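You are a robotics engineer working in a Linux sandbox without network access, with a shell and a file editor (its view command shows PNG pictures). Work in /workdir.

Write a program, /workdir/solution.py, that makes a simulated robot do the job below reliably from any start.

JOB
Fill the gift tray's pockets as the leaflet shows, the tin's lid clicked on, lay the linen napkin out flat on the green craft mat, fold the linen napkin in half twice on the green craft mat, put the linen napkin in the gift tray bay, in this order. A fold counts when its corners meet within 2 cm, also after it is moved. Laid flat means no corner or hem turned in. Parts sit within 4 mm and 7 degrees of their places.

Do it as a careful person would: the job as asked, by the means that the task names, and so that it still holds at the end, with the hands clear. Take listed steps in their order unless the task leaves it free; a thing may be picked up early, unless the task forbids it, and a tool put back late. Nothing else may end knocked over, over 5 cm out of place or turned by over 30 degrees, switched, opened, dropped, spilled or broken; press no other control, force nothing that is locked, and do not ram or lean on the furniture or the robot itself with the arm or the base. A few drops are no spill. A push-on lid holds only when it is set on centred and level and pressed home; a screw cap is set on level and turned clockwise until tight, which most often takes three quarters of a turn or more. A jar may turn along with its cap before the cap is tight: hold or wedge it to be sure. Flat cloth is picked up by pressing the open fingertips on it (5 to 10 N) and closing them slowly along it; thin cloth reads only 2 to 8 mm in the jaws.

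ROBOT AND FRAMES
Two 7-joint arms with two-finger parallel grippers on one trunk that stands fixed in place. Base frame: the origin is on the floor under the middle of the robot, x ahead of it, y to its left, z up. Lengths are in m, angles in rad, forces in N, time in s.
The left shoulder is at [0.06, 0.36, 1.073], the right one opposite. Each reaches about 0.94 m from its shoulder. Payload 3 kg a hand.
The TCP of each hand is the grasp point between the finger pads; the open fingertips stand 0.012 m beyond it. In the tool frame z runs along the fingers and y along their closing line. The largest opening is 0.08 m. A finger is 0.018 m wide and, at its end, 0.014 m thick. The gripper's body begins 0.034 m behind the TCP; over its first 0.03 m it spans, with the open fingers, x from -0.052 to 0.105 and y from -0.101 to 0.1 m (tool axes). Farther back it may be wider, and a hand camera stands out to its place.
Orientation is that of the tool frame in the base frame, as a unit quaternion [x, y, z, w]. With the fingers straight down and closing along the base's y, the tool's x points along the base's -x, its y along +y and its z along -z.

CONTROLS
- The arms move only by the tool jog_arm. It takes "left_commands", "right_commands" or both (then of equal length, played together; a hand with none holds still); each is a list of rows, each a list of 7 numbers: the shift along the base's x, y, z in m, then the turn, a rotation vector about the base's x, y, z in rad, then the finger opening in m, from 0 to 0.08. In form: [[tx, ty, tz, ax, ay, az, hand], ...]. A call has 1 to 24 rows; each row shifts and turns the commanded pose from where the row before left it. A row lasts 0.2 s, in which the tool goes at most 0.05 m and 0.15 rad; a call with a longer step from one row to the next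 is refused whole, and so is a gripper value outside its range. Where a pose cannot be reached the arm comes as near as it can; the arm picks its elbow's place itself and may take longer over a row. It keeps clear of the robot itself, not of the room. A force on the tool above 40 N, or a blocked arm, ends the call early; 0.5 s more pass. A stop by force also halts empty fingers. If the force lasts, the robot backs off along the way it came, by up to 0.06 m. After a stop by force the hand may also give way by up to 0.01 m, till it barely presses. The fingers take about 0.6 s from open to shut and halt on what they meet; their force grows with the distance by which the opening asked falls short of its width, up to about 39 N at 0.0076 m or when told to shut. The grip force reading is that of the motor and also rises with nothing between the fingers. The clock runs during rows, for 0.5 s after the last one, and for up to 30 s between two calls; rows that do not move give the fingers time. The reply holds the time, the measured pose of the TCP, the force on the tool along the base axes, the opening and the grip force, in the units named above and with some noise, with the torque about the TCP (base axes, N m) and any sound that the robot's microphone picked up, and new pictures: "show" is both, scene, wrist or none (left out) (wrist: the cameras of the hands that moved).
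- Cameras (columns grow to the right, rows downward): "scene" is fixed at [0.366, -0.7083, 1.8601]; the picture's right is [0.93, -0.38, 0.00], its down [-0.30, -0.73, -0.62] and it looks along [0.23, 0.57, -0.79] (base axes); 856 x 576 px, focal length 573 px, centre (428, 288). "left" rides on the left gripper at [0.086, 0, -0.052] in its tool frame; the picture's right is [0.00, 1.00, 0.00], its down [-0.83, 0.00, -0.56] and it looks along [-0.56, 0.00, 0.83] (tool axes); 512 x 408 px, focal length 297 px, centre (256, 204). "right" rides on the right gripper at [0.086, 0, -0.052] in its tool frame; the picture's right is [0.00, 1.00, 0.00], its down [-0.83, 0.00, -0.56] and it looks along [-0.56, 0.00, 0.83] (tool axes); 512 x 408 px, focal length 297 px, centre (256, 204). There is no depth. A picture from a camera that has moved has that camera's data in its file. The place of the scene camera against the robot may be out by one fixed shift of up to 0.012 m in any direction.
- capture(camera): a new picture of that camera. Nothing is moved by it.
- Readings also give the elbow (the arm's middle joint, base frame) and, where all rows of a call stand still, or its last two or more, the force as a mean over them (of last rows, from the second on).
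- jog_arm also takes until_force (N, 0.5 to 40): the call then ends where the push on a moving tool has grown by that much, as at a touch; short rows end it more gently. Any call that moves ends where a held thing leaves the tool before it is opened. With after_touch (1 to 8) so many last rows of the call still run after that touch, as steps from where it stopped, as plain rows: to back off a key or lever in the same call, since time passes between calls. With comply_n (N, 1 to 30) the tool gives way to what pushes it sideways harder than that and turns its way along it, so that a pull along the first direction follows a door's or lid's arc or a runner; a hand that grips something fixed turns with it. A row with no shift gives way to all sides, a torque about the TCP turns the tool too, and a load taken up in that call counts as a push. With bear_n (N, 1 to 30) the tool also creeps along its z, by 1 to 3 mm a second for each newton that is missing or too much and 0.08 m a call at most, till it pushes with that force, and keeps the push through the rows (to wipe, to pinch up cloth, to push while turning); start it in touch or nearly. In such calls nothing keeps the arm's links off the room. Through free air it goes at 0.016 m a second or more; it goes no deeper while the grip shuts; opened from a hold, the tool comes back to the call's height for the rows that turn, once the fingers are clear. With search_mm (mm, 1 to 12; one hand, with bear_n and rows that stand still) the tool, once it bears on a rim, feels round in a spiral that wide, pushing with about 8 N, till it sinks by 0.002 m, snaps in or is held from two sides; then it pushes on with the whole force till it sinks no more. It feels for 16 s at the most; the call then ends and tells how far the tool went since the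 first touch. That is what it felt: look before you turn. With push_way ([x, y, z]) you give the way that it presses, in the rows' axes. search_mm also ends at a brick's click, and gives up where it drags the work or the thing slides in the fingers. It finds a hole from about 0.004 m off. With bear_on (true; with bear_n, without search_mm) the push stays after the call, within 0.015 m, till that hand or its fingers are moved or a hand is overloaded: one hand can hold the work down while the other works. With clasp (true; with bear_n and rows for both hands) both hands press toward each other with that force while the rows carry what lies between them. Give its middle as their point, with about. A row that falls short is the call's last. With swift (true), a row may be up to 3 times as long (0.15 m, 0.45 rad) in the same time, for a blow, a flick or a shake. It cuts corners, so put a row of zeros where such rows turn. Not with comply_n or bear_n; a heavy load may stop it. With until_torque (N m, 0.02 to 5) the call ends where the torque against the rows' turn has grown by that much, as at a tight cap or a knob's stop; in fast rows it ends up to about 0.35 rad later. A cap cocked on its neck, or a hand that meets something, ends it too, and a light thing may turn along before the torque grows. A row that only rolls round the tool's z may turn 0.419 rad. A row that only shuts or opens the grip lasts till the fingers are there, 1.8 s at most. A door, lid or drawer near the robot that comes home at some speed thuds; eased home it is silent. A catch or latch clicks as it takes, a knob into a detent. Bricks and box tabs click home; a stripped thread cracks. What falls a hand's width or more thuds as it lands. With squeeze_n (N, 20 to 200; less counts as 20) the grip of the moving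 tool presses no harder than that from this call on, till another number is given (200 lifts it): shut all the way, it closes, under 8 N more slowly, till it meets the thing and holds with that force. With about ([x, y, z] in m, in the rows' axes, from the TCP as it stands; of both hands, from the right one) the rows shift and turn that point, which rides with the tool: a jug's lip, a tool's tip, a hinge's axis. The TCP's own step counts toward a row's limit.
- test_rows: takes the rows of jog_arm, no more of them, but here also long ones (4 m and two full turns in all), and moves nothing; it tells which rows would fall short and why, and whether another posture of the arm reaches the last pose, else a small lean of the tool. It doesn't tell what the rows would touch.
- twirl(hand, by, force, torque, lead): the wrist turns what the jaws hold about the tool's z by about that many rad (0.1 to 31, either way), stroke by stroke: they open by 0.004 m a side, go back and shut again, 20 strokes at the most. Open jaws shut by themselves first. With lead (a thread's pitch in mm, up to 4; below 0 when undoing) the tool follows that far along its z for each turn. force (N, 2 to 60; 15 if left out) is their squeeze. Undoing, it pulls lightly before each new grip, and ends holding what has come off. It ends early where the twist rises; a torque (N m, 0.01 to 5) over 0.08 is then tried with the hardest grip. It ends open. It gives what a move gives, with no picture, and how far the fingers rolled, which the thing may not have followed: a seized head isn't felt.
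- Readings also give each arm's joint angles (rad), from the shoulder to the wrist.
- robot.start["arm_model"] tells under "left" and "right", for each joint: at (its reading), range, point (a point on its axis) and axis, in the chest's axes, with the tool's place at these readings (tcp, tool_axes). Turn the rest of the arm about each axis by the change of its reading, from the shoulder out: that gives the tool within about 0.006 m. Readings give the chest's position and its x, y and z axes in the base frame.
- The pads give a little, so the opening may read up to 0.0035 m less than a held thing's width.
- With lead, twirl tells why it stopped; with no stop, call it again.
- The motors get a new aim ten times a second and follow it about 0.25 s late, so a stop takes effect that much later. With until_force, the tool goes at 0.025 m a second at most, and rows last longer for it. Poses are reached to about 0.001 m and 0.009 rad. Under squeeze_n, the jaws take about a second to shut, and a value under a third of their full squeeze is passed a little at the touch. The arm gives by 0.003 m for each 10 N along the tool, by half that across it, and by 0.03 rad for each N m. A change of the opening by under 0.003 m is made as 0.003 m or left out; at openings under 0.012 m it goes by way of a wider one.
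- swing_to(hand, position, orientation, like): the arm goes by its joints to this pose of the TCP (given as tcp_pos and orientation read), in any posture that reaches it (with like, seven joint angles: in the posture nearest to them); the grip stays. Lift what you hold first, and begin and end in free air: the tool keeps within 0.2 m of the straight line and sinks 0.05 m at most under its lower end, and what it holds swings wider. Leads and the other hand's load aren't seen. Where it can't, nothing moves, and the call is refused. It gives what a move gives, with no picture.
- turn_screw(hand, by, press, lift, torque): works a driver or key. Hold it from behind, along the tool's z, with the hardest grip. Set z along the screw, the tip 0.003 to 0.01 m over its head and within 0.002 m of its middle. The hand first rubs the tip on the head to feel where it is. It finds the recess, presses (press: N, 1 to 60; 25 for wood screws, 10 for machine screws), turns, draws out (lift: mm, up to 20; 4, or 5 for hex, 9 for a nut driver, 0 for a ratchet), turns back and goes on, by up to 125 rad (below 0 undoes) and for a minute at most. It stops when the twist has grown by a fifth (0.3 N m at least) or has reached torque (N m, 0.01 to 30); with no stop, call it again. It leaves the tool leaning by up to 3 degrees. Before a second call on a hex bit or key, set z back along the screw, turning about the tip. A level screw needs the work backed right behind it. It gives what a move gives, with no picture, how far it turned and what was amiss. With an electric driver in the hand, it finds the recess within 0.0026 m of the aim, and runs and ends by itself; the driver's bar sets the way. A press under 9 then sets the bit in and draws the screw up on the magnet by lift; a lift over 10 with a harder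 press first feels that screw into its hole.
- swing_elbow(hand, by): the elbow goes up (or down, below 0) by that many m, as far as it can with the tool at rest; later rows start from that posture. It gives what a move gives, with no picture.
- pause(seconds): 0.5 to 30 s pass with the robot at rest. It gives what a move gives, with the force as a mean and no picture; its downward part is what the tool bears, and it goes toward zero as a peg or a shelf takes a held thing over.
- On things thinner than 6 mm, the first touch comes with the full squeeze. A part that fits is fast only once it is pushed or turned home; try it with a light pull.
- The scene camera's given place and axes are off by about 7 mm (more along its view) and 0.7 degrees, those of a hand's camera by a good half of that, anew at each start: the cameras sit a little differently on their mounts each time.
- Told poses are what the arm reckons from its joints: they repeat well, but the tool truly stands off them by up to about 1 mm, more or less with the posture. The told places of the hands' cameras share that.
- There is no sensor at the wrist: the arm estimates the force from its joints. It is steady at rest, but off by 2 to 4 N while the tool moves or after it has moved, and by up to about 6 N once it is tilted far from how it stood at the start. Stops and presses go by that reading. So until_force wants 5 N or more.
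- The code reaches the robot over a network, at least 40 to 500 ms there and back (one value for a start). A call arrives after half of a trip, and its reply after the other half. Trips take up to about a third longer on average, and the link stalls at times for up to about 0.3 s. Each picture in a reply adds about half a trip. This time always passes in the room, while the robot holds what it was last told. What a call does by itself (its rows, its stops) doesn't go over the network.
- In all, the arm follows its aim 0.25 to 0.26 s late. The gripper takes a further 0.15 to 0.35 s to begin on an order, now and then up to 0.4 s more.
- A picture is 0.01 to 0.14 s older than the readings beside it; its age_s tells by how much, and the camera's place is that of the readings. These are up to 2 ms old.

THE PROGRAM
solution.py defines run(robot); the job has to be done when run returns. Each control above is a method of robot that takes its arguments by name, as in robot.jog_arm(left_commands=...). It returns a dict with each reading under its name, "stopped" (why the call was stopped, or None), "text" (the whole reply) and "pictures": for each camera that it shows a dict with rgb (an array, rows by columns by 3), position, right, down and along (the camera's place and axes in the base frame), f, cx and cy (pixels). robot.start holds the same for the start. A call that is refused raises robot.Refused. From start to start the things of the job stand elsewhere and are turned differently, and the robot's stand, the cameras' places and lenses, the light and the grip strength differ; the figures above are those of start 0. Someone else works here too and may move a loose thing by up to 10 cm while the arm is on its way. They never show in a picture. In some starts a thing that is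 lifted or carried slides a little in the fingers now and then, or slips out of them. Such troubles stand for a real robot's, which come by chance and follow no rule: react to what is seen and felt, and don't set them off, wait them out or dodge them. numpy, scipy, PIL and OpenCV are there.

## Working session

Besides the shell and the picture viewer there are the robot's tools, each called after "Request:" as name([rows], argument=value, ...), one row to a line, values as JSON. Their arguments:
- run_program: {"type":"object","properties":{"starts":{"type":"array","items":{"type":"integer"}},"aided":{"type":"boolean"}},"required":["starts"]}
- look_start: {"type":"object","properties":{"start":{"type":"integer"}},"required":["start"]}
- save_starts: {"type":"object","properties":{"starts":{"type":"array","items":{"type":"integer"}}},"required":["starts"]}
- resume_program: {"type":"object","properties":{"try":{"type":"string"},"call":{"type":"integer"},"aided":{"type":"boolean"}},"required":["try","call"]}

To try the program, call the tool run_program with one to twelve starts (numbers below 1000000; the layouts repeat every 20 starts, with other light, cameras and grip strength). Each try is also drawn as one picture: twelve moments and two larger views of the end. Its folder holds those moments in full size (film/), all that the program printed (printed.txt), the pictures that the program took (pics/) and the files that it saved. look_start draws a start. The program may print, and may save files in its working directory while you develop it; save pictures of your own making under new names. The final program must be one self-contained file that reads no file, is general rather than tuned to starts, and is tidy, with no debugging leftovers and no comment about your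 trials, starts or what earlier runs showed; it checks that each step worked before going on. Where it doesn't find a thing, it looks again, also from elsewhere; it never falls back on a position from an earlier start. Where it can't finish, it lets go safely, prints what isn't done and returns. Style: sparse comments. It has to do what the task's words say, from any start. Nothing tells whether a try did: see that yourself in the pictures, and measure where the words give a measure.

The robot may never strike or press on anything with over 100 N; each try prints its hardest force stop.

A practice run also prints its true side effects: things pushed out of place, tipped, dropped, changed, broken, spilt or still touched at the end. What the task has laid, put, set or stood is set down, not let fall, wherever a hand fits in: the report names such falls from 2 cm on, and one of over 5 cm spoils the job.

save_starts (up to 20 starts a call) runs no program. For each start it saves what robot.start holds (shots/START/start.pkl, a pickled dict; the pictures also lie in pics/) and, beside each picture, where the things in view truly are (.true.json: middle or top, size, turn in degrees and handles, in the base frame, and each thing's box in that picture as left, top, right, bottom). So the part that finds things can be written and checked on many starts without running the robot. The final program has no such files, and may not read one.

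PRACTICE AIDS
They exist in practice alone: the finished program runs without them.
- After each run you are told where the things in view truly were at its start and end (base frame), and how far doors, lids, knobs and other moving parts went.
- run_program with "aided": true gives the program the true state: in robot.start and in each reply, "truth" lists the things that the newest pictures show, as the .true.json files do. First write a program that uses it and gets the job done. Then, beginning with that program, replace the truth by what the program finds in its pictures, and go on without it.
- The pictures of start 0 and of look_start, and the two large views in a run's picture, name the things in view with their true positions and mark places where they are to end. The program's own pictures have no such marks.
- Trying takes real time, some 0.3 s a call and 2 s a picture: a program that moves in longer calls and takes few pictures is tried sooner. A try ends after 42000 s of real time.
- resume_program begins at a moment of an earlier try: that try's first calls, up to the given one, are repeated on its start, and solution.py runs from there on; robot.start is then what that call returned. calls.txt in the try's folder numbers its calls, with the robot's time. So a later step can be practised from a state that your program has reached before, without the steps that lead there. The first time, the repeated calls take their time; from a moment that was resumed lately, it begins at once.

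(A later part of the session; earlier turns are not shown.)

```bash
cd /workdir && for k in 16 2; do echo "=== $k"; grep -n -E "landed|pressed|slid|seated|^set |^tray|click|sound|heard|##|TROUBLE" runs/033_start$k/log.txt | cut -c1-330 | sed -e 's/ q\[[^]]*\]//' ; done
```

```text
=== 16
1:## prep
32:## tin
50:tray [-0.6098 -0.6083  0.      0.      0.      0.4487] 0.6099290780141844
53:slid [ 0.4705 -0.2427 -0.0526] [0.1419 0.3276 0.0264]
56:tray [-0.4158 -0.4175  0.      0.      0.      0.0238] 0.6
59:slid [ 2.633   0.0666 -2.1548] [-0.3095  0.6964 -0.0575]
62:landed [ 0.5262 -0.1933  0.768 ] [ 0.5271 -0.1918  0.752 ]
64:set tin err [ -1.9   0.2 -13. ] true [0.529, -0.192, 0.785] [0.765, 0.805] tilt 0 
68:seated tin 1.0 [0.4388 0.2218 0.     0.     0.     0.    ]
69:seated tin err [-0.4 -0.5  0. ] true [0.528, -0.191, 0.772] [0.752, 0.792] tilt 0 
70:tray [-0.603  -0.3067  0.      0.      0.      1.8935] 0.8145695364238411
71:## cup
89:tray [-1.6736 -1.1181  0.      0.      0.      7.0238] 0.5910165484633569
92:slid [ 1.1944  0.865  -1.177 ] [-1.2255 -0.6605 -0.01  ]
95:tray [-0.2402 -0.4563  0.      0.      0.      2.223 ] 0.342789598108747
98:slid [0.3813 0.0759 0.0624] [-0.2147  0.5316 -0.0013]
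101:landed [ 0.5958 -0.1912  0.7523] [ 0.5949 -0.1918  0.752 ]
103:set cup err [-0.1 -0.8  0. ] true [0.595, -0.191, 0.769] [0.752, 0.786] tilt 0 
107:seated cup 0.9270833333333334 [-0.1096  0.6899  0.      0.      0.      0.    ]
108:seated cup err [-0.2 -0.1  0. ] true [0.595, -0.191, 0.769] [0.752, 0.786] tilt 0 
109:tray [-0.2121 -0.0384  0.      0.      0.     -6.9667] 0.47281323877068554
110:## lid
128:tray [-0.2963 -0.776   0.      0.      0.     -0.6181] 0.8024691358024691
131:slid [ 0.7266 -0.0512 -0.1005] [-0.7933 -1.7432 -0.1388]
134:tray [-0.5646 -0.3737  0.      0.      0.      1.3914] 0.8285714285714286
137:slid [ 0.8335  0.2442 -1.0436] [0.3367 0.5128 0.0606]
139:71 t83.7 w300 jog {'until_force': 12} R [0.5282, -0.1924, 0.7981] F[1.8, -0.8, 0.7] g0.0561 43.0N heard: snap stopped in row 5 (right hand): the force on the tool changed by as much as was asked; the commanded pose now lies on the row's line, as far along as the tool got
140:landed [ 0.5279 -0.1923  0.7844] [ 0.5276 -0.1915  0.782 ]
142:set lid err [-0.4  0.5 -1. ] true [0.528, -0.192, 0.789] [0.783, 0.796] tilt 0 
144:pressed [ 0.5279 -0.1922  0.7839]
146:set lid err [-0.4  0.5 -1. ] true [0.528, -0.192, 0.789] [0.783, 0.795] tilt 0 
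150:seated lid 0.6458333333333334 [ 0.577  -0.7482  0.      0.      0.      0.    ]
151:seated lid err [ 0.2 -0.3 -1. ] true [0.528, -0.192, 0.789] [0.783, 0.795] tilt 0 
152:tray [-0.4934 -0.4988  0.      0.      0.      1.2872] 0.9578947368421052
156:set lid err [-0.4  0.5 -1. ] true [0.528, -0.192, 0.789] [0.783, 0.795] tilt 0 
158:## candle
176:tray [ 0.478  -0.389   0.      0.      0.     -0.8473] 0.4093567251461988
179:slid [ 0.0419 -0.0652  0.0762] [-0.1287  0.1401 -0.0014]
182:tray [ 0.2526 -0.2748  0.      0.      0.      0.7202] 0.36549707602339176
185:slid [ 1.0036 -0.09   -0.1223] [-0.4437 -0.463  -0.002 ]
188:landed [ 0.5945 -0.1914  0.7571] [ 0.5948 -0.1911  0.756 ]
190:set candle err [-0.2 -0.1 -1. ] true [0.595, -0.191, 0.782] [0.757, 0.807] tilt 0 
194:seated candle 0.6666666666666666 [1.7149 0.3311 0.     0.     0.     0.    ]
195:seated candle err [ 1.6  0.2 -1. ] true [0.595, -0.191, 0.782] [0.757, 0.807] tilt 0 
196:tray [ 0.1857 -0.3862  0.      0.      0.      0.2183] 0.42397660818713445
197:## matchbox
215:tray [ 0.462  -0.7809  0.      0.      0.     -4.0639] 0.696969696969697
218:slid [-0.1852  0.2548  0.6945] [-0.2661 -0.5401 -0.2897]
221:tray [-0.2519 -0.1703  0.      0.      0.      0.1159] 0.49707602339181284
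224:slid [ 2.4004 -0.1486 -2.0952] [-0.4124  3.4016  0.6182]
227:landed [ 0.4248 -0.1915  0.7684] [ 0.4245 -0.1917  0.752 ]
229:set matchbox err [ -0.5  -2.7 -14. ] true [0.425, -0.189, 0.784] [0.764, 0.805] tilt 5 -1.0
233:seated matchbox 0.4791666666666667 [-1.3726  2.2312  0.      0.      0.      0.744 ]
234:seated matchbox err [-1.8  2.5 -7. ] true [0.425, -0.192, 0.777] [0.752, 0.803] tilt 18 -0.0
235:tray [-0.4663 -0.8287  0.      0.      0.      1.3318] 0.7777777777777778
236:## vial
254:tray [-0.7251 -0.045   0.      0.      0.      4.8773] 0.7678571428571429
257:slid [-0.7765 -0.441   0.9381] [0.3315 1.5139 0.0596]
260:tray [-1.2586  0.2769  0.      0.      0.      9.9612] 0.5370370370370371
263:slid [-1.2619 -0.2921  1.2362] [0.2325 1.4079 0.0394]
266:landed [ 0.4669 -0.193   0.7504] [ 0.4674 -0.1917  0.752 ]
268:set vial err [0.4 0.3 0. ] true [0.467, -0.192, 0.783] [0.752, 0.814] tilt 0 
272:seated vial 0.9166666666666666 [-1.3088 -0.9404  0.      0.      0.      0.    ]
273:seated vial err [-0.9  0.3  0. ] true [0.467, -0.193, 0.783] [0.752, 0.814] tilt 0 
274:tray [-0.8807 -0.3743  0.      0.      0.      0.2644] 0.7536231884057971
275:## end
=== 2
1:## prep
34:## tin
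52:tray [-0.0372 -0.0867  0.      0.      0.      0.3934] 0.5984848484848485
55:slid [ 2.034   0.6086 -1.1091] [-0.6088  0.6917  0.0055]
58:tray [-0.1738 -0.2047  0.      0.      0.      0.3544] 0.5221238938053098
61:slid [ 0.511   0.0054 -0.3562] [-0.1088  0.1474  0.0011]
64:landed [ 0.4275 -0.2926  0.7519] [ 0.4271 -0.2915  0.752 ]
66:set tin err [-0.9  1.5  0. ] true [0.428, -0.293, 0.772] [0.752, 0.792] tilt 0 
70:seated tin 1.0 [ 0.989  -0.7728  0.      0.      0.      0.    ]
71:seated tin err [0.1 0.7 0. ] true [0.428, -0.293, 0.772] [0.752, 0.792] tilt 0 
72:tray [ 0.4327  0.029   0.      0.      0.     -0.5322] 0.7794117647058824
73:## cup
91:tray [ 0.2566 -0.1179  0.      0.      0.      0.0249] 0.6264775413711583
94:slid [ 0.0461 -0.7177 -1.0913] [ 1.4229 -1.581   0.0087]
97:tray [-0.0466 -0.1929  0.      0.      0.      1.4322] 0.342789598108747
100:slid [ 0.1209 -0.2759  0.4742] [ 0.1247 -0.1373  0.0008]
103:landed [ 0.4952 -0.2905  0.7519] [ 0.4949 -0.2915  0.752 ]
105:set cup err [-0.1 -1.5  0. ] true [0.495, -0.29, 0.769] [0.752, 0.786] tilt 0 
109:seated cup 0.9375 [0.3804 1.5976 0.     0.     0.     0.    ]
110:seated cup err [0.3 0.1 0. ] true [0.495, -0.29, 0.769] [0.752, 0.786] tilt 0 
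111:tray [ 0.0989  0.3402  0.      0.      0.     -4.1292] 0.5673758865248226
112:## lid
130:tray [-0.379   0.1416  0.      0.      0.      1.7883] 0.9047619047619048
133:slid [ 1.6911 -0.0213 -0.5895] [-0.8128 -0.2265 -0.3011]
136:tray [-0.4693  0.1312  0.      0.      0.      2.0246] 0.9210526315789473
139:slid [ 1.3213 -0.385  -0.3849] [-0.2426  0.855  -0.0875]
142:landed [ 0.429  -0.2926  0.7881] [ 0.4281 -0.2923  0.782 ]
144:set lid err [-0.9 -0.3 -6. ] true [0.429, -0.292, 0.794] [0.783, 0.805] tilt 10 
146:pressed [ 0.4296 -0.2921  0.7869]
148:set lid err [-1.9 -0.3 -5. ] true [0.43, -0.292, 0.793] [0.782, 0.805] tilt 10 
152:seated lid 0.625 [ 0.3751 -0.1942  0.      0.      0.      0.    ]
153:seated lid err [ 1.5  0.5 -2. ] true [0.427, -0.293, 0.79] [0.784, 0.796] tilt 0 
154:tray [-0.7531  0.1143  0.      0.      0.      2.2795] 0.9894736842105263
156:81 t103.7 w377 jog {'until_force': 32} R [0.4279, -0.2923, 0.8076] F[-0.5, 0.2, 4.9] g0.0 26.2N heard: snap stopped in row 11 (right hand): the force on the tool changed by as much as was asked; the commanded pose now lies on the row's line, as far along as the tool got
158:set lid err [ 0.1  0.7 -1. ] true [0.428, -0.293, 0.789] [0.783, 0.795] tilt 0 
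160:## candle
178:tray [ 0.2864 -0.1166  0.      0.      0.      1.2118] 0.4093567251461988
181:slid [ 0.1861 -0.1897  0.7251] [-0.0915 -0.3013  0.0013]
184:tray [0.3089 0.0634 0.     0.     0.     2.0782] 0.36549707602339176
187:slid [ 0.5899 -0.0059  0.2594] [ 0.2083 -0.6055  0.0022]
190:landed [ 0.4957 -0.2898  0.7569] [ 0.4953 -0.2899  0.756 ]
192:set candle err [ 0.3  0.1 -1. ] true [0.495, -0.29, 0.782] [0.757, 0.807] tilt 1 
196:seated candle 0.6666666666666666 [0.3702 0.308  0.     0.     0.     0.    ]
197:seated candle err [ 1.7  1.4 -1. ] true [0.494, -0.291, 0.782] [0.757, 0.807] tilt 0 
198:tray [0.4862 0.3495 0.     0.     0.     1.4433] 0.43859649122807015
199:## matchbox
217:tray [-0.7346  0.3417  0.      0.      0.      4.7687] 0.5977011494252874
220:slid [-0.0465  0.613   0.3374] [0.2838 0.1873 0.398 ]
223:tray [-0.9444  0.6951  0.      0.      0.      7.1587] 0.38011695906432746
226:slid [1.2333 0.4914 0.124 ] [0.0586 2.8792 0.2488]
229:landed [ 0.3243 -0.2926  0.7664] [ 0.3245 -0.2916  0.752 ]
231:set matchbox err [ -0.5   1.4 -15. ] true [0.325, -0.293, 0.785] [0.766, 0.803] tilt 3 0.0
235:seated matchbox 0.4583333333333333 [ 0.1066  0.9403  0.      0.      0.     -3.2972]
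236:seated matchbox err [1.6 1.4 0. ] true [0.323, -0.292, 0.77] [0.752, 0.788] tilt 0 -0.2
237:tray [-0.4834  0.3889  0.      0.      0.      2.3148] 0.7938144329896907
238:## vial
256:tray [-0.6173  0.269   0.      0.      0.      4.4059] 0.9074074074074074
259:slid [-0.4004 -0.4791  0.0708] [ 0.3328 -0.499   0.0637]
262:tray [-0.933   0.3351  0.      0.      0.      6.438 ] 0.5185185185185185
265:slid [ 0.3856 -0.8455 -0.186 ] [ 0.9377 -0.8511  0.1786]
268:landed [ 0.3675 -0.2925  0.7521] [ 0.3674 -0.2915  0.752 ]
270:set vial err [0.4 1.5 0. ] true [0.367, -0.293, 0.783] [0.752, 0.814] tilt 0 
274:seated vial 0.9166666666666666 [-0.4456 -0.7523  0.      0.      0.      0.    ]
275:seated vial err [-0.   0.7  0. ] true [0.367, -0.293, 0.783] [0.752, 0.814] tilt 0 
276:tray [-0.6424 -0.0762  0.      0.      0.      0.6623] 0.8333333333333334
277:## end
```

```bash
cd /workdir && cat src/cloth.py
```

```text
# ---------------------------------------------------------------- handling the napkin

TOUCH = MAT + TIPS
BITE = 0.05
INSET = 0.007


def stance(hand, xy, yaw, floor=MAT, lean=0.0):
    """The pose that presses both fingertips down at xy, or None where it is out of reach."""
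    for lean in sorted(np.radians(np.arange(-31, 23)), key=lambda a: abs(a - lean)):
        ahead = TIPS * np.sin(lean) - 0.007 * np.clip(lean / 0.1, -1, 1)
        pos = at(xy - ahead * heading(yaw), floor - 0.0007 + TIPS * np.cos(lean) + 0.007 * abs(np.sin(lean)))
        if 0.26 < stretch(hand, pos, upright(yaw, lean)) < 0.694:
            return pos, upright(yaw, lean), lean
    return None


class Pinch:
    """Where and how a hand pinches; slide is the way it goes while it shuts."""

    def __init__(self, hand, xy, yaw, opening, slide=(0, 0), floor=MAT, lean=0.0):
        self.hand, self.xy, self.yaw, self.opening = hand, np.asarray(xy, float), yaw, opening
        self.slide = np.asarray(slide, float)
        self.pose = stance(hand, self.xy, yaw, floor, lean)
        if self.pose and stretch(hand, self.pose[0] + at(slide, 0), self.pose[1]) > 0.694:
            ahead = stance(hand, self.xy + slide, yaw, floor, lean)
            self.pose = ahead and stance(hand, self.xy, yaw, floor, ahead[2])

    def footprint(self):
        reach = self.opening / 2 + 0.014
        return Frame(self.xy, self.yaw, (0, 0)).world([[x, y] for x in (-0.009, 0.009) for y in (-reach, 0, reach)])


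def hem_pinch(hand, tip, along, inward, bite, turn=0.0, lap=0.01):
    """One fingertip draws the corner along the hem to the other; the camera is outside where the wrist allows."""
    inward = across(along) * np.sign(across(along) @ inward)
    xy = tip + along * (lap + bite / 2) + inward * INSET
    yaw = easy_yaw(hand, xy, bearing(inward), 2 * np.pi, turn)
    if min(wrist_room(hand, xy, yaw), wrist_room(hand, xy, yaw + turn)) < 0.3:
        yaw = easy_yaw(hand, xy, yaw, np.pi, turn)
    return Pinch(hand, xy, yaw, bite, along * 0.45 * bite)


def end_pinch(hand, shape, tip, bite):
    """Closes from an end of any shape toward the cloth behind it."""
    along = unit(shape.points[norm(shape.points - tip, axis=1) < 0.09].mean(0) - tip)
    xy = tip + along * (0.01 + bite / 2)
    return Pinch(hand, xy, easy_yaw(hand, xy, bearing(along) + SQUARE, turn=0.7), bite, along * 0.3 * bite)


def side_pinch(hand, xy, inward, bite, floor=MAT, lean=0.0):
    """Closes evenly along a side; the camera is outside where the arm reaches that."""
    pinch = Pinch(hand, xy, easy_yaw(hand, xy, bearing(inward), 2 * np.pi), bite, floor=floor, lean=lean)
    return pinch if pinch.pose else Pinch(hand, xy, easy_yaw(hand, xy, bearing(-inward), 2 * np.pi), bite, floor=floor, lean=-lean)


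class Hold:
    """Cloth held by one hand or taut between both; its angle is the bearing from the right side to the left one."""

    def __init__(self, rig, width=None, squared=True, lean=0.0, angle=None):
        span = (rig.pos("left") - rig.pos("right"))[:2]
        hands = HANDS if angle is None else HANDS[:1]
        self.angle, self.width = (bearing(span), width or norm(span)) if angle is None else (angle, 0.0)
        self.lean = lean
        self.yaws = {h: rig.yaw(h) - self.angle for h in hands}
        if squared and angle is None:
            self.yaws = {h: yaw - wrap(yaw, np.pi) for h, yaw in self.yaws.items()}

    def places(self, xy, angle, width=None):
        half = (width or self.width) / 2 * heading(angle)
        return {h: xy + (half if h == "left" else -half) for h in self.yaws}

    def station(self, xy, heights, angle, width=None):
        station = {}
        for (hand, place), z in zip(self.places(xy, angle, width).items(), np.broadcast_to(heights, 2)):
            station[hand] = at(place, z), reaching(hand, at(place, z), upright(angle + self.yaws[hand], self.lean))
        return station

    def within_reach(self, xy, z, angle):
        for _ in range(40):
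            place = self.places(xy, angle).get("right")
            if place is None or in_reach("right", at(place, z)):
                break
            xy = xy - 0.005 * heading(radial("right", place) * (z > 0.9))
        return xy


class Napkin:
    """The work on the napkin."""

    def __init__(self, rig, tray):
        self.rig, self.tray, self.mat, self.place = rig, tray, None, None
        self.missed = []

    # ------------------------------------------------------------ looking

    def view_from(self, xy, height, hand="left"):
        rig, xy, lean = self.rig, np.asarray(xy, float), np.radians(-20)
        yaw = float(np.clip(radial(hand, xy), -0.3, 0.3)) if hand == "left" else radial(hand, xy)
        pos = viewpoint(at(xy - heading(yaw) * height * 0.15, MAT + height), yaw, lean)
        while stretch(hand, pos, upright(yaw, lean)) > 0.68:
            pos, lean = pos - at(heading(radial(hand, pos)) * 0.015, 0), lean + 0.03
        rig.travel(*rig.route(hand, pos, yaw, lean, OPEN))
        return rig.look(hand)

    def find_mat(self, views):
        """Finds the mat and on it the napkin's place, whose origin is the corner that both arms reach."""
        mat = green_area(views)
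        for _ in range(4):
            views = views + [self.view_from(np.array([0.6, 0.4]) if mat is None else mat.centre - [0.02, 0], 0.58)]
            found = green_area(views[-1:])
            mat = found if found is not None and found.half.min() > 0.255 else green_area(views)
            if mat is not None and mat.half.min() > 0.255:
                self.mat, self.place = mat, Frame(mat.world(0.012 - mat.half), mat.yaw, (0, 0))
                while norm(self.place.world([0, SIDE]) - SHOULDER["left"][:2]) < 0.29 or self.place.centre[0] < 0.33:
                    self.place.centre = self.place.world([0.005, 0])
                for _ in range(4):
                    if norm(self.place.world([SIDE / 2, 0.012]) - SHOULDER["right"][:2]) > 0.818:
                        self.place.centre = self.place.world([-0.004, -0.004])
                log("mat", mat.centre, mat.yaw, mat.half, "origin", self.place.centre)  #DBG
                return
        raise Trouble("the mat was not found")

    def outline(self, view, z=MAT + 0.002):
        mask = napkin_pixels(view, self.mat)
        shape = None if mask is None else Outline(view, mask, z)
        if shape is not None:  #DBG
            log("outline", round(shape.area / SIDE ** 2, 3), [(c.tip.round(3).tolist(), int(c.angle), np.round(c.lengths, 2).tolist(), round(float(c.doubt), 1)) for c in shape.corners if c.doubt < 6])  #DBG
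        return shape

    def survey(self, xy, height=0.44):
        for guess, above in ((xy, height), (self.mat.centre, 0.56), (self.tray.world([0.2, 0.06]), 0.5), (self.tray.centre, 0.5)):
            shape = self.outline(self.view_from(guess, above))
            if shape is not None and (shape.seen.mean() < 0.98 or norm(shape.centre - guess) > 0.12):
                shape = self.outline(self.view_from(shape.centre, height + 0.03))
            if shape is not None and shape.area > 0.004:
                return shape
        raise Trouble("the napkin was not found")

    def peek(self, xy):
        """The right hand looks at an end that trails near xy."""
        self.move(*self.rig.route("right", at(xy, TOUCH + 0.15), radial("right", xy), None, OPEN))
        return self.seen(self.rig.look("right"))

    def seen(self, view):
        shape = self.outline(view)
        if shape is None:
            raise Trouble("the napkin was not seen")
        return shape

    # ------------------------------------------------------------ moves

    def move(self, *stations, **options):
        stopped = self.rig.travel(*stations, **options)
        if stopped:
            raise Trouble(f"a move ended early: {stopped}")

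    def lifted(self, hand, by, shift=(0, 0)):
        """The pose of a hand that rises from where it aims."""
        pos, rot = self.rig.aim[hand]
        return pos + at(shift, by), reaching(hand, pos + at(shift, by), rot)

    def park(self):
        rig = self.rig
        pos = rig.pos("right")
        rig.travel({"right": (at(pos, max(pos[2], 0.88)),)}, *rig.route("right", at([0.40, self.tray.centre[1] - 0.3], 1.0), 0.3, 0.0))

    def fits(self, pinch):
        feet = pinch.footprint()
        return bool(pinch.pose and not self.tray.holds(feet, -0.006).any() and self.tray.local(pinch.xy)[1] > 0.03
                    and self.mat.local(feet)[:, 0].min() > -self.mat.half[0] - 0.025)

    def hover(self, pinches, above=0.05):
        if any(p.pose is None for p in pinches):
            raise Trouble("the napkin is out of reach")
        for p in pinches:
            self.move(*self.rig.route(p.hand, p.pose[0] + UP * above, p.yaw, p.pose[2], p.opening))
        self.move({p.hand: (p.pose[0] + UP * 0.016, p.pose[1]) for p in pinches} | {"pace": 0.03})
        self.rig.settle(*(p.hand for p in pinches))

    def nip(self, *pinches):
        """Sets the hovering fingertips down and closes them along the cloth, without a rest in between."""
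        rig, rows = self.rig, {}
        steps = int(max(p.opening for p in pinches) / 0.0065)
        for p in pinches:
            down = np.r_[p.pose[0] - rig.pos(p.hand), (p.pose[1] * rig.rot(p.hand).inv()).as_rotvec()]
            openings = [*np.linspace(p.opening, 0.013, steps)[1:], 0.0, 0.0, 0.0]
            rows[p.hand] = [[*(down * t), p.opening] for t in (0.4, 0.3, 0.2, 0.1)] + [
                [*(p.slide / len(openings)), 0, 0, 0, 0.02 * (-1) ** i, o] for i, o in enumerate(openings)]
            rig.grip[p.hand] = 0.0
        rig.play(rows)

    def pinch(self, *pinches, above=0.05):
        rig = self.rig
        self.hover(pinches, above)
        self.nip(*pinches)
        rig.travel({p.hand: (rig.pos(p.hand) + UP * 0.025,) for p in pinches} | {"pace": 0.013})
        self.missed += [p.xy for p in pinches if not self.holds(p.hand)]
        self.check(*(p.hand for p in pinches))

    def holds(self, hand):
        return self.rig.grip[hand] < 0.01 and self.rig.width(hand) >= 0.0011

    def check(self, *hands):
        for hand in hands:
            if not self.holds(hand):
                raise Trouble(f"the {hand} hand holds no cloth")

    def drop(self, *hands):
        rig = self.rig
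        rig.travel({h: (None, None, 0.04) for h in hands} | {"rows": 1}, {h: self.lifted(h, 0.08) for h in hands})

    def abandon(self):
        """Sets down on the mat whatever the hands still hold."""
        rig = self.rig
        for hand in ("right", "left"):
            pos = rig.pos(hand)
            if self.holds(hand) and not (hand == "right" and self.holds("left")):
                xy = self.place.world([0.1, 0.08] if hand == "right" else [0.2, 0.22])
                high = max(pos[2], TOUCH + (0.1 if self.mat.holds(pos, 0.03) else 0.4))
                rig.travel(*rig.route(hand, at(pos, high), rig.yaw(hand)))
                rig.travel(*rig.route(hand, at(xy, high), rig.yaw(hand)), pace=0.035)
                rig.travel(*rig.route(hand, at(xy, TOUCH + 0.03), rig.yaw(hand)), pace=0.03)
            self.drop(hand)
            if hand == "right":
                self.park()

    def glide(self, hold, xy, z, angle):
        """Carries the hold gently, rising first."""
        now = np.array([self.rig.pos(h) for h in hold.yaws])
        span = now[0] - now[-1]
        start = np.r_[now.mean(0)[:2], hold.angle, norm(span[:2]), now[0, 2], now[-1, 2]]
        way = np.r_[xy, angle, hold.width, z, z] - start
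        n = 4 + int(max(norm(way[:2]) + abs(way[2]) * hold.width / 2, abs(way[2]) * 0.35, abs(way[4])) / 0.03)
        stations = []
        for t in np.arange(1, n + 1) / n:
            s = start + way * np.repeat([0.5 - 0.5 * np.cos(np.pi * t), np.sin(SQUARE * t)], (4, 2))
            stations.append(hold.station(s[:2], s[4:], s[2], s[3]))
        self.move(*stations, {"rows": 3})
        self.rig.settle(*hold.yaws)
        hold.angle = angle
        self.check(*hold.yaws)

    def draw(self, hold, origin, way, angle, path, pace=0.035):
        """Lifts the cloth clear, then draws it along a path of distances from the origin and heights."""
        places = self.mat.local([origin + way * d for d, _ in path])
        places[:, 0] = np.minimum(places[:, 0], self.mat.half[0] - 0.06)
        path = [(hold.within_reach(xy, TOUCH + z, angle), TOUCH + z, angle) for xy, (_, z) in zip(self.mat.world(places), path)]
        self.glide(hold, *path[0])
        self.move(*(hold.station(*p) for p in path[1:]), pace=pace)
        self.check(*hold.yaws)

    def stances(self, hold, xy, angle, floor=MAT):
        poses = {h: stance(h, place, angle + hold.yaws[h], floor, hold.lean) for h, place in hold.places(xy, angle).items()}
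        if None in poses.values():
            raise Trouble("the napkin cannot be set down here")
        return poses

    def spread(self, poses, shift, opening):
        """Sets the pinches down and opens them on the cloth, which smooths their pleats out again."""
        rig = self.rig
        rig.travel({h: (pose[0] + UP * 0.005, pose[1]) for h, pose in poses.items()} | {"pace": 0.008},
                   {h: pose[:2] for h, pose in poses.items()} | {"pace": 0.003})
        openings = [*np.linspace(0.014, opening, 8), opening, opening]
        rig.play({h: [[*(np.asarray(shift) / len(openings)), 0, 0, 0, 0.02 * (-1) ** i, o] for i, o in enumerate(openings)] for h in poses})
        rig.grip.update(dict.fromkeys(poses, opening))
        rig.travel({h: (rig.pos(h) + UP * 0.02,) for h in poses} | {"pace": 0.01}, {h: self.lifted(h, 0.1) for h in poses})

    def shove(self, xy, yaw, path, opening=OPEN):
        """The left fingertips press on the cloth and take it along a path of places and turns."""
        rig, turn = self.rig, path[-1][1]
        yaw = easy_yaw("left", xy, yaw, turn=turn)
        press = Pinch("left", xy, yaw, opening)
        self.hover([press])
        z, stations, last = press.pose[0][2], [], (xy, 0.0)
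        for place, turn in path:
            rows = int(max(norm(place - last[0]) / 0.018, abs(turn - last[1]) / 0.12)) + 1
            stations.append({"left": (at(place, z), upright(yaw + turn)), "rows": rows})
            last = place, turn
        rig.travel({"left": press.pose[:2], "pace": 0.005}, *stations, {"left": (at(last[0], z + 0.06),), "pace": 0.025})

    # ------------------------------------------------------------ laying it out

    def lay(self, hold, end, way, hang):
        """Draws the napkin out behind the hands, which end low at end."""
        self.draw(hold, end, way, self.mat.yaw + SQUARE,
                  [(-hang - 0.085, hang + 0.04), (-hang - 0.02, hang - 0.035), (-0.16, 0.135), (-0.035, 0.045), (0, 0.026)])

    def relay(self, pinches):
        """Lays the napkin out afresh by its near corners. The hands land backward, so that the hem comes to lie outward."""
        way, taken, back = -heading(self.mat.yaw), V["bite"] + V["lap"], V["back"]
        self.pinch(*pinches)
        hold = Hold(self.rig, SIDE - 2 * INSET + V["taut"])
        end = self.place.world([taken + 0.008, SIDE / 2])
        self.lay(hold, end, way, SIDE - taken)
        poses = self.stances(hold, end - way * back, hold.angle)
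        self.move(hold.station(end, TOUCH + V["lap"] + 0.006, hold.angle), {h: (p[0] + UP * 0.005, p[1]) for h, p in poses.items()}, pace=0.01)
        self.spread(poses, way * (V["bite"] / 2 + back + 0.008), V["bite"] + 0.008)

    def near_corners(self, shape):
        """Pinches for two neighbouring corners behind which the cloth lies away from the robot."""
        options = []
        for a, b in itertools.permutations(shape.corners, 2):
            line, length = unit(b.tip - a.tip), norm(b.tip - a.tip)
            turn = wrap(self.mat.yaw + SQUARE - bearing(line))
            if not (-1.1 < turn < 0.8 and SIDE - 0.06 < length < SIDE + 0.02 and max(a.inward @ across(line), b.inward @ across(line)) < 0):
                continue
            ea, eb = a.edge_toward(b.tip), b.edge_toward(a.tip)
            pinches = [hem_pinch(h, c.tip, c.edges[1 - e], c.inward, V["bite"], turn, V["lap"]) for h, c, e in (("left", b, eb), ("right", a, ea))]
            crooked = np.arccos(np.clip([a.edges[ea] @ line, b.edges[eb] @ -line], -1, 1)).max()
            doubt = a.doubt + b.doubt + ((SIDE - length) / 0.025) ** 2 + (crooked / 0.35) ** 2
            log("pair", a.tip, b.tip, round(length, 3), round(float(doubt), 1), list(map(self.fits, pinches)))  #DBG
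            if doubt < 8 and all(map(self.fits, pinches)):
                options.append((doubt, pinches))
        return min(options, key=lambda o: o[0])[1] if options else None

    def best(self, options):
        """The pinch with the lowest score that fits and has not just failed."""
        options = [(score + 2 * sum(norm(p.xy - xy) < 0.02 for xy in self.missed), p) for score, p in options if self.fits(p)]
        if not options:
            raise Trouble("no end of the napkin can be pinched")
        return min(options, key=lambda o: o[0])[1]

    def loose_end(self, shape):
        """A pinch for the left hand at what looks most like a corner."""
        options = [(4 - norm(tip - shape.centre) / 0.04, end_pinch("left", shape, tip + 0.01 * unit(shape.centre - tip), 0.06)) for tip in shape.points[::5]]
        for c in shape.corners:
            for e in (0, 1):
                score = min(c.doubt, 5) - norm(c.tip - shape.centre) / 0.04 - min(c.lengths[e], 0.08) / 0.1
                options.append((score, hem_pinch("left", c.tip, c.edges[e], c.inward, 0.055 if self.missed else 0.042)))
        return self.best(options)

    def trail(self):
        """The left hand draws the cloth over the mat, so that its lowest corner trails toward the right arm."""
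        rig, way, yaw = self.rig, heading(self.mat.yaw + np.radians(68)), np.radians(-90)
        aims = [self.place.world(np.array([0.10, 0.08]) * t) for t in np.arange(1, -0.5, -0.1)]
        aim = next((a for a in aims if norm(a - SHOULDER["right"][:2]) < 0.73), aims[-1])
        poses = [at(aim + way * d, TOUCH + z) for d, z in ((-0.13, 0.47), (0.33, 0.09), (0.38, 0.08))]
        self.move({"left": (at(rig.pos("left"), TOUCH + 0.2),)}, *rig.route("left", poses[0], yaw), {"rows": 4})
        self.check("left")
        self.move(*({"left": (p, reaching("left", p, upright(yaw)))} for p in poses[1:]), pace=0.04)
        self.check("left")
        return aim, way

    def first_corner(self, pinch):
        """The right hand takes the corner that trails behind the left hand's pinch."""
        rig = self.rig
        tag("P")  #DBG
        self.pinch(pinch, above=0.08)
        aim, way = self.trail()
        for bite in (BITE, 0.07):
            tag("A")  #DBG
            held, shape = rig.pos("left")[:2], self.peek(aim + 0.02 * way)
            points = shape.points[shape.seen & (norm(shape.points - aim, axis=1) < 0.3)]
            hang = norm(points - held, axis=1).max(initial=0)
            log("hang", hang)  #DBG
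            if hang < 0.285:
                break
            options = [(3 + (hang - norm(tip - held)) / 0.015, end_pinch("right", shape, tip, bite)) for tip in points[::3] if norm(tip - held) > hang - 0.03]
            for c in shape.corners:
                for e in (0, 1):
                    score = c.doubt + max(hang - norm(c.tip - held), 0) / 0.025 + 0.5 * (across(c.inward) @ c.edges[e] < 0) + (c.lengths[e] < 0.05)
                    options.append((score, hem_pinch("right", c.tip, c.edges[e], c.inward, bite, 0.7)))
            try:
                return self.pinch(self.best(o for o in options if o[0] < 6))
            except Trouble:
                log("A MISS"); print("a", end="")  #DBG
                self.drop("right")
        self.move({"left": (at(rig.pos("left"), TOUCH + 0.03),)})
        self.drop("left")
        raise Trouble("no corner came free")

    def second_corner(self):
        """Both hands draw the cloth toward the robot; the left one changes to the corner that trails."""
        rig, hold = self.rig, Hold(self.rig, squared=False)
        tag("S3")  #DBG
        hold.width = max(hold.width - 0.008, 0.255)
        end = self.place.world([0.01, 0.03 + hold.width / 2])
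        self.draw(hold, end, -heading(self.mat.yaw), self.mat.yaw + SQUARE, [(-0.38, 0.33), (-0.31, 0.25), (-0.16, 0.13), (-0.035, 0.04), (0, 0.025)])
        self.drop("left")
        for bite in (BITE, 0.07):
            tag("D")  #DBG
            held, shape = rig.pos("right")[:2], self.seen(self.view_from(self.place.world([0.22, 0.24]), 0.36))
            options = []
            for c in shape.corners:
                depth, away = self.place.local(c.tip)[0], norm(c.tip - held)
                if depth > 0.12 and 0.25 < away < 0.36:
                    edge = c.edges[1 - c.edge_toward(held)]
                    grip = hem_pinch("left", c.tip, edge, c.inward, bite, 0.8) if c.doubt < 4 else end_pinch("left", shape, c.tip, bite)
                    options.append((min(c.doubt, 4) + abs(away - 0.32) / 0.025 - depth / 0.06, grip))
            try:
                return self.pinch(self.best(options))
            except Trouble:
                log("D MISS"); print("d", end="")  #DBG
                self.drop("left")
        self.drop("right")
        raise Trouble("no second corner came free")

    def gather(self, shape):
        """From any heap to a napkin that lies spread out with two free corners near the robot."""
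        rig, way = self.rig, heading(self.mat.yaw)
        self.first_corner(self.loose_end(shape))
        self.second_corner()
        tag("S4")  #DBG
        hold = Hold(rig, float(np.clip(norm(rig.pos("left") - rig.pos("right")), 0.255, SIDE - 2 * INSET)))
        end = hold.within_reach(self.place.world([SIDE - 0.025, SIDE / 2]), TOUCH + 0.02, self.mat.yaw + SQUARE)
        self.lay(hold, end, way, SIDE - 0.05)
        self.move(hold.station(end - way * 0.02, TOUCH + 0.008, hold.angle), pace=0.012)
        self.drop(*HANDS)

    def overhang(self, shape):
        """The shift that brings a spread napkin back on to the mat, if it needs one."""
        shift = np.maximum(0.008 - self.mat.half - self.mat.local(shape.points).min(0), 0)
        return (shift + 0.012 * (shift > 0)) @ self.mat.axes if shape.area > 0.6 * SIDE ** 2 and shift.max() > 0.018 else None

    def pull(self, shape, shift):
        """Drags the napkin by its leading side."""
        way, xy = unit(shift), shape.centre
        while shape.covers(xy + way * 0.045) > 0 and self.mat.local(xy + shift)[0] < self.mat.half[0] - 0.07:
            xy = xy + way * 0.005
        self.shove(xy, bearing(way), [(xy + shift, 0.0)])

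    def is_flat(self, shape):
        quad = shape.quadrangle()
        if quad is None:
            return False
        sides = norm(quad - np.roll(quad, 1, 0), axis=1)
        dent = max(abs(cv2.pointPolygonTest(np.float32(quad * 1000), tuple(map(float, p * 1000)), True)) for p in shape.points) / 1000
        log("flat?", sides, dent, shape.area / SIDE ** 2)  #DBG
        return sides.min() > SIDE - 0.018 and dent < 0.012 and shape.area > 0.93 * SIDE ** 2 and self.mat.holds(quad, -0.01).all()

    def flatten(self, guess):
        lays = 0
        for _ in range(V["rounds"]):
            tag("o")  #DBG
            shape, guess = self.survey(guess), self.place.world([0.17, 0.19])
            status()  #DBG
            if self.is_flat(shape):
                return shape
            shift, pinches = self.overhang(shape), self.near_corners(shape) if lays < 3 else None
            try:
                if shift is not None and not pinches:
                    tag("U"); print("U", end="")  #DBG
                    self.pull(shape, shift)
                elif pinches:
                    tag("L"); print("L", end="")  #DBG
                    lays += 1
                    self.relay(pinches)
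                else:
                    print("G", end="")  #DBG
                    lays = 0
                    self.gather(shape)
                self.missed = []
                self.park()
            except Trouble as trouble:
                log("TROUBLE", trouble); print("!" + TAG[0], end=" ")  #DBG
                self.abandon()
        raise Trouble("the napkin could not be laid flat")

    # ------------------------------------------------------------ folding

    def drape(self, hold, crease, way, angle, bite, thick):
        """Lays the doubled cloth down behind its crease and lets the crease tip over."""
        rig, hang = self.rig, (SIDE - bite) / 2
        self.draw(hold, crease - way * bite / 2, way, angle,
                  [(-hang - 0.05, hang + 0.03), (-hang - 0.005, hang - 0.02), (-0.075, 0.075), (-0.025, 0.03), (0, thick + 0.004)], 0.03)
        rig.travel({h: (rig.aim[h][0] + at(way * 0.012, 0.002), None, 0.03) for h in hold.yaws} | {"rows": 4})
        rig.travel({h: self.lifted(h, 0.012, way * 0.04) for h in hold.yaws} | {"pace": 0.015},
                   {h: self.lifted(h, 0.1, way * 0.04) for h in hold.yaws})
```

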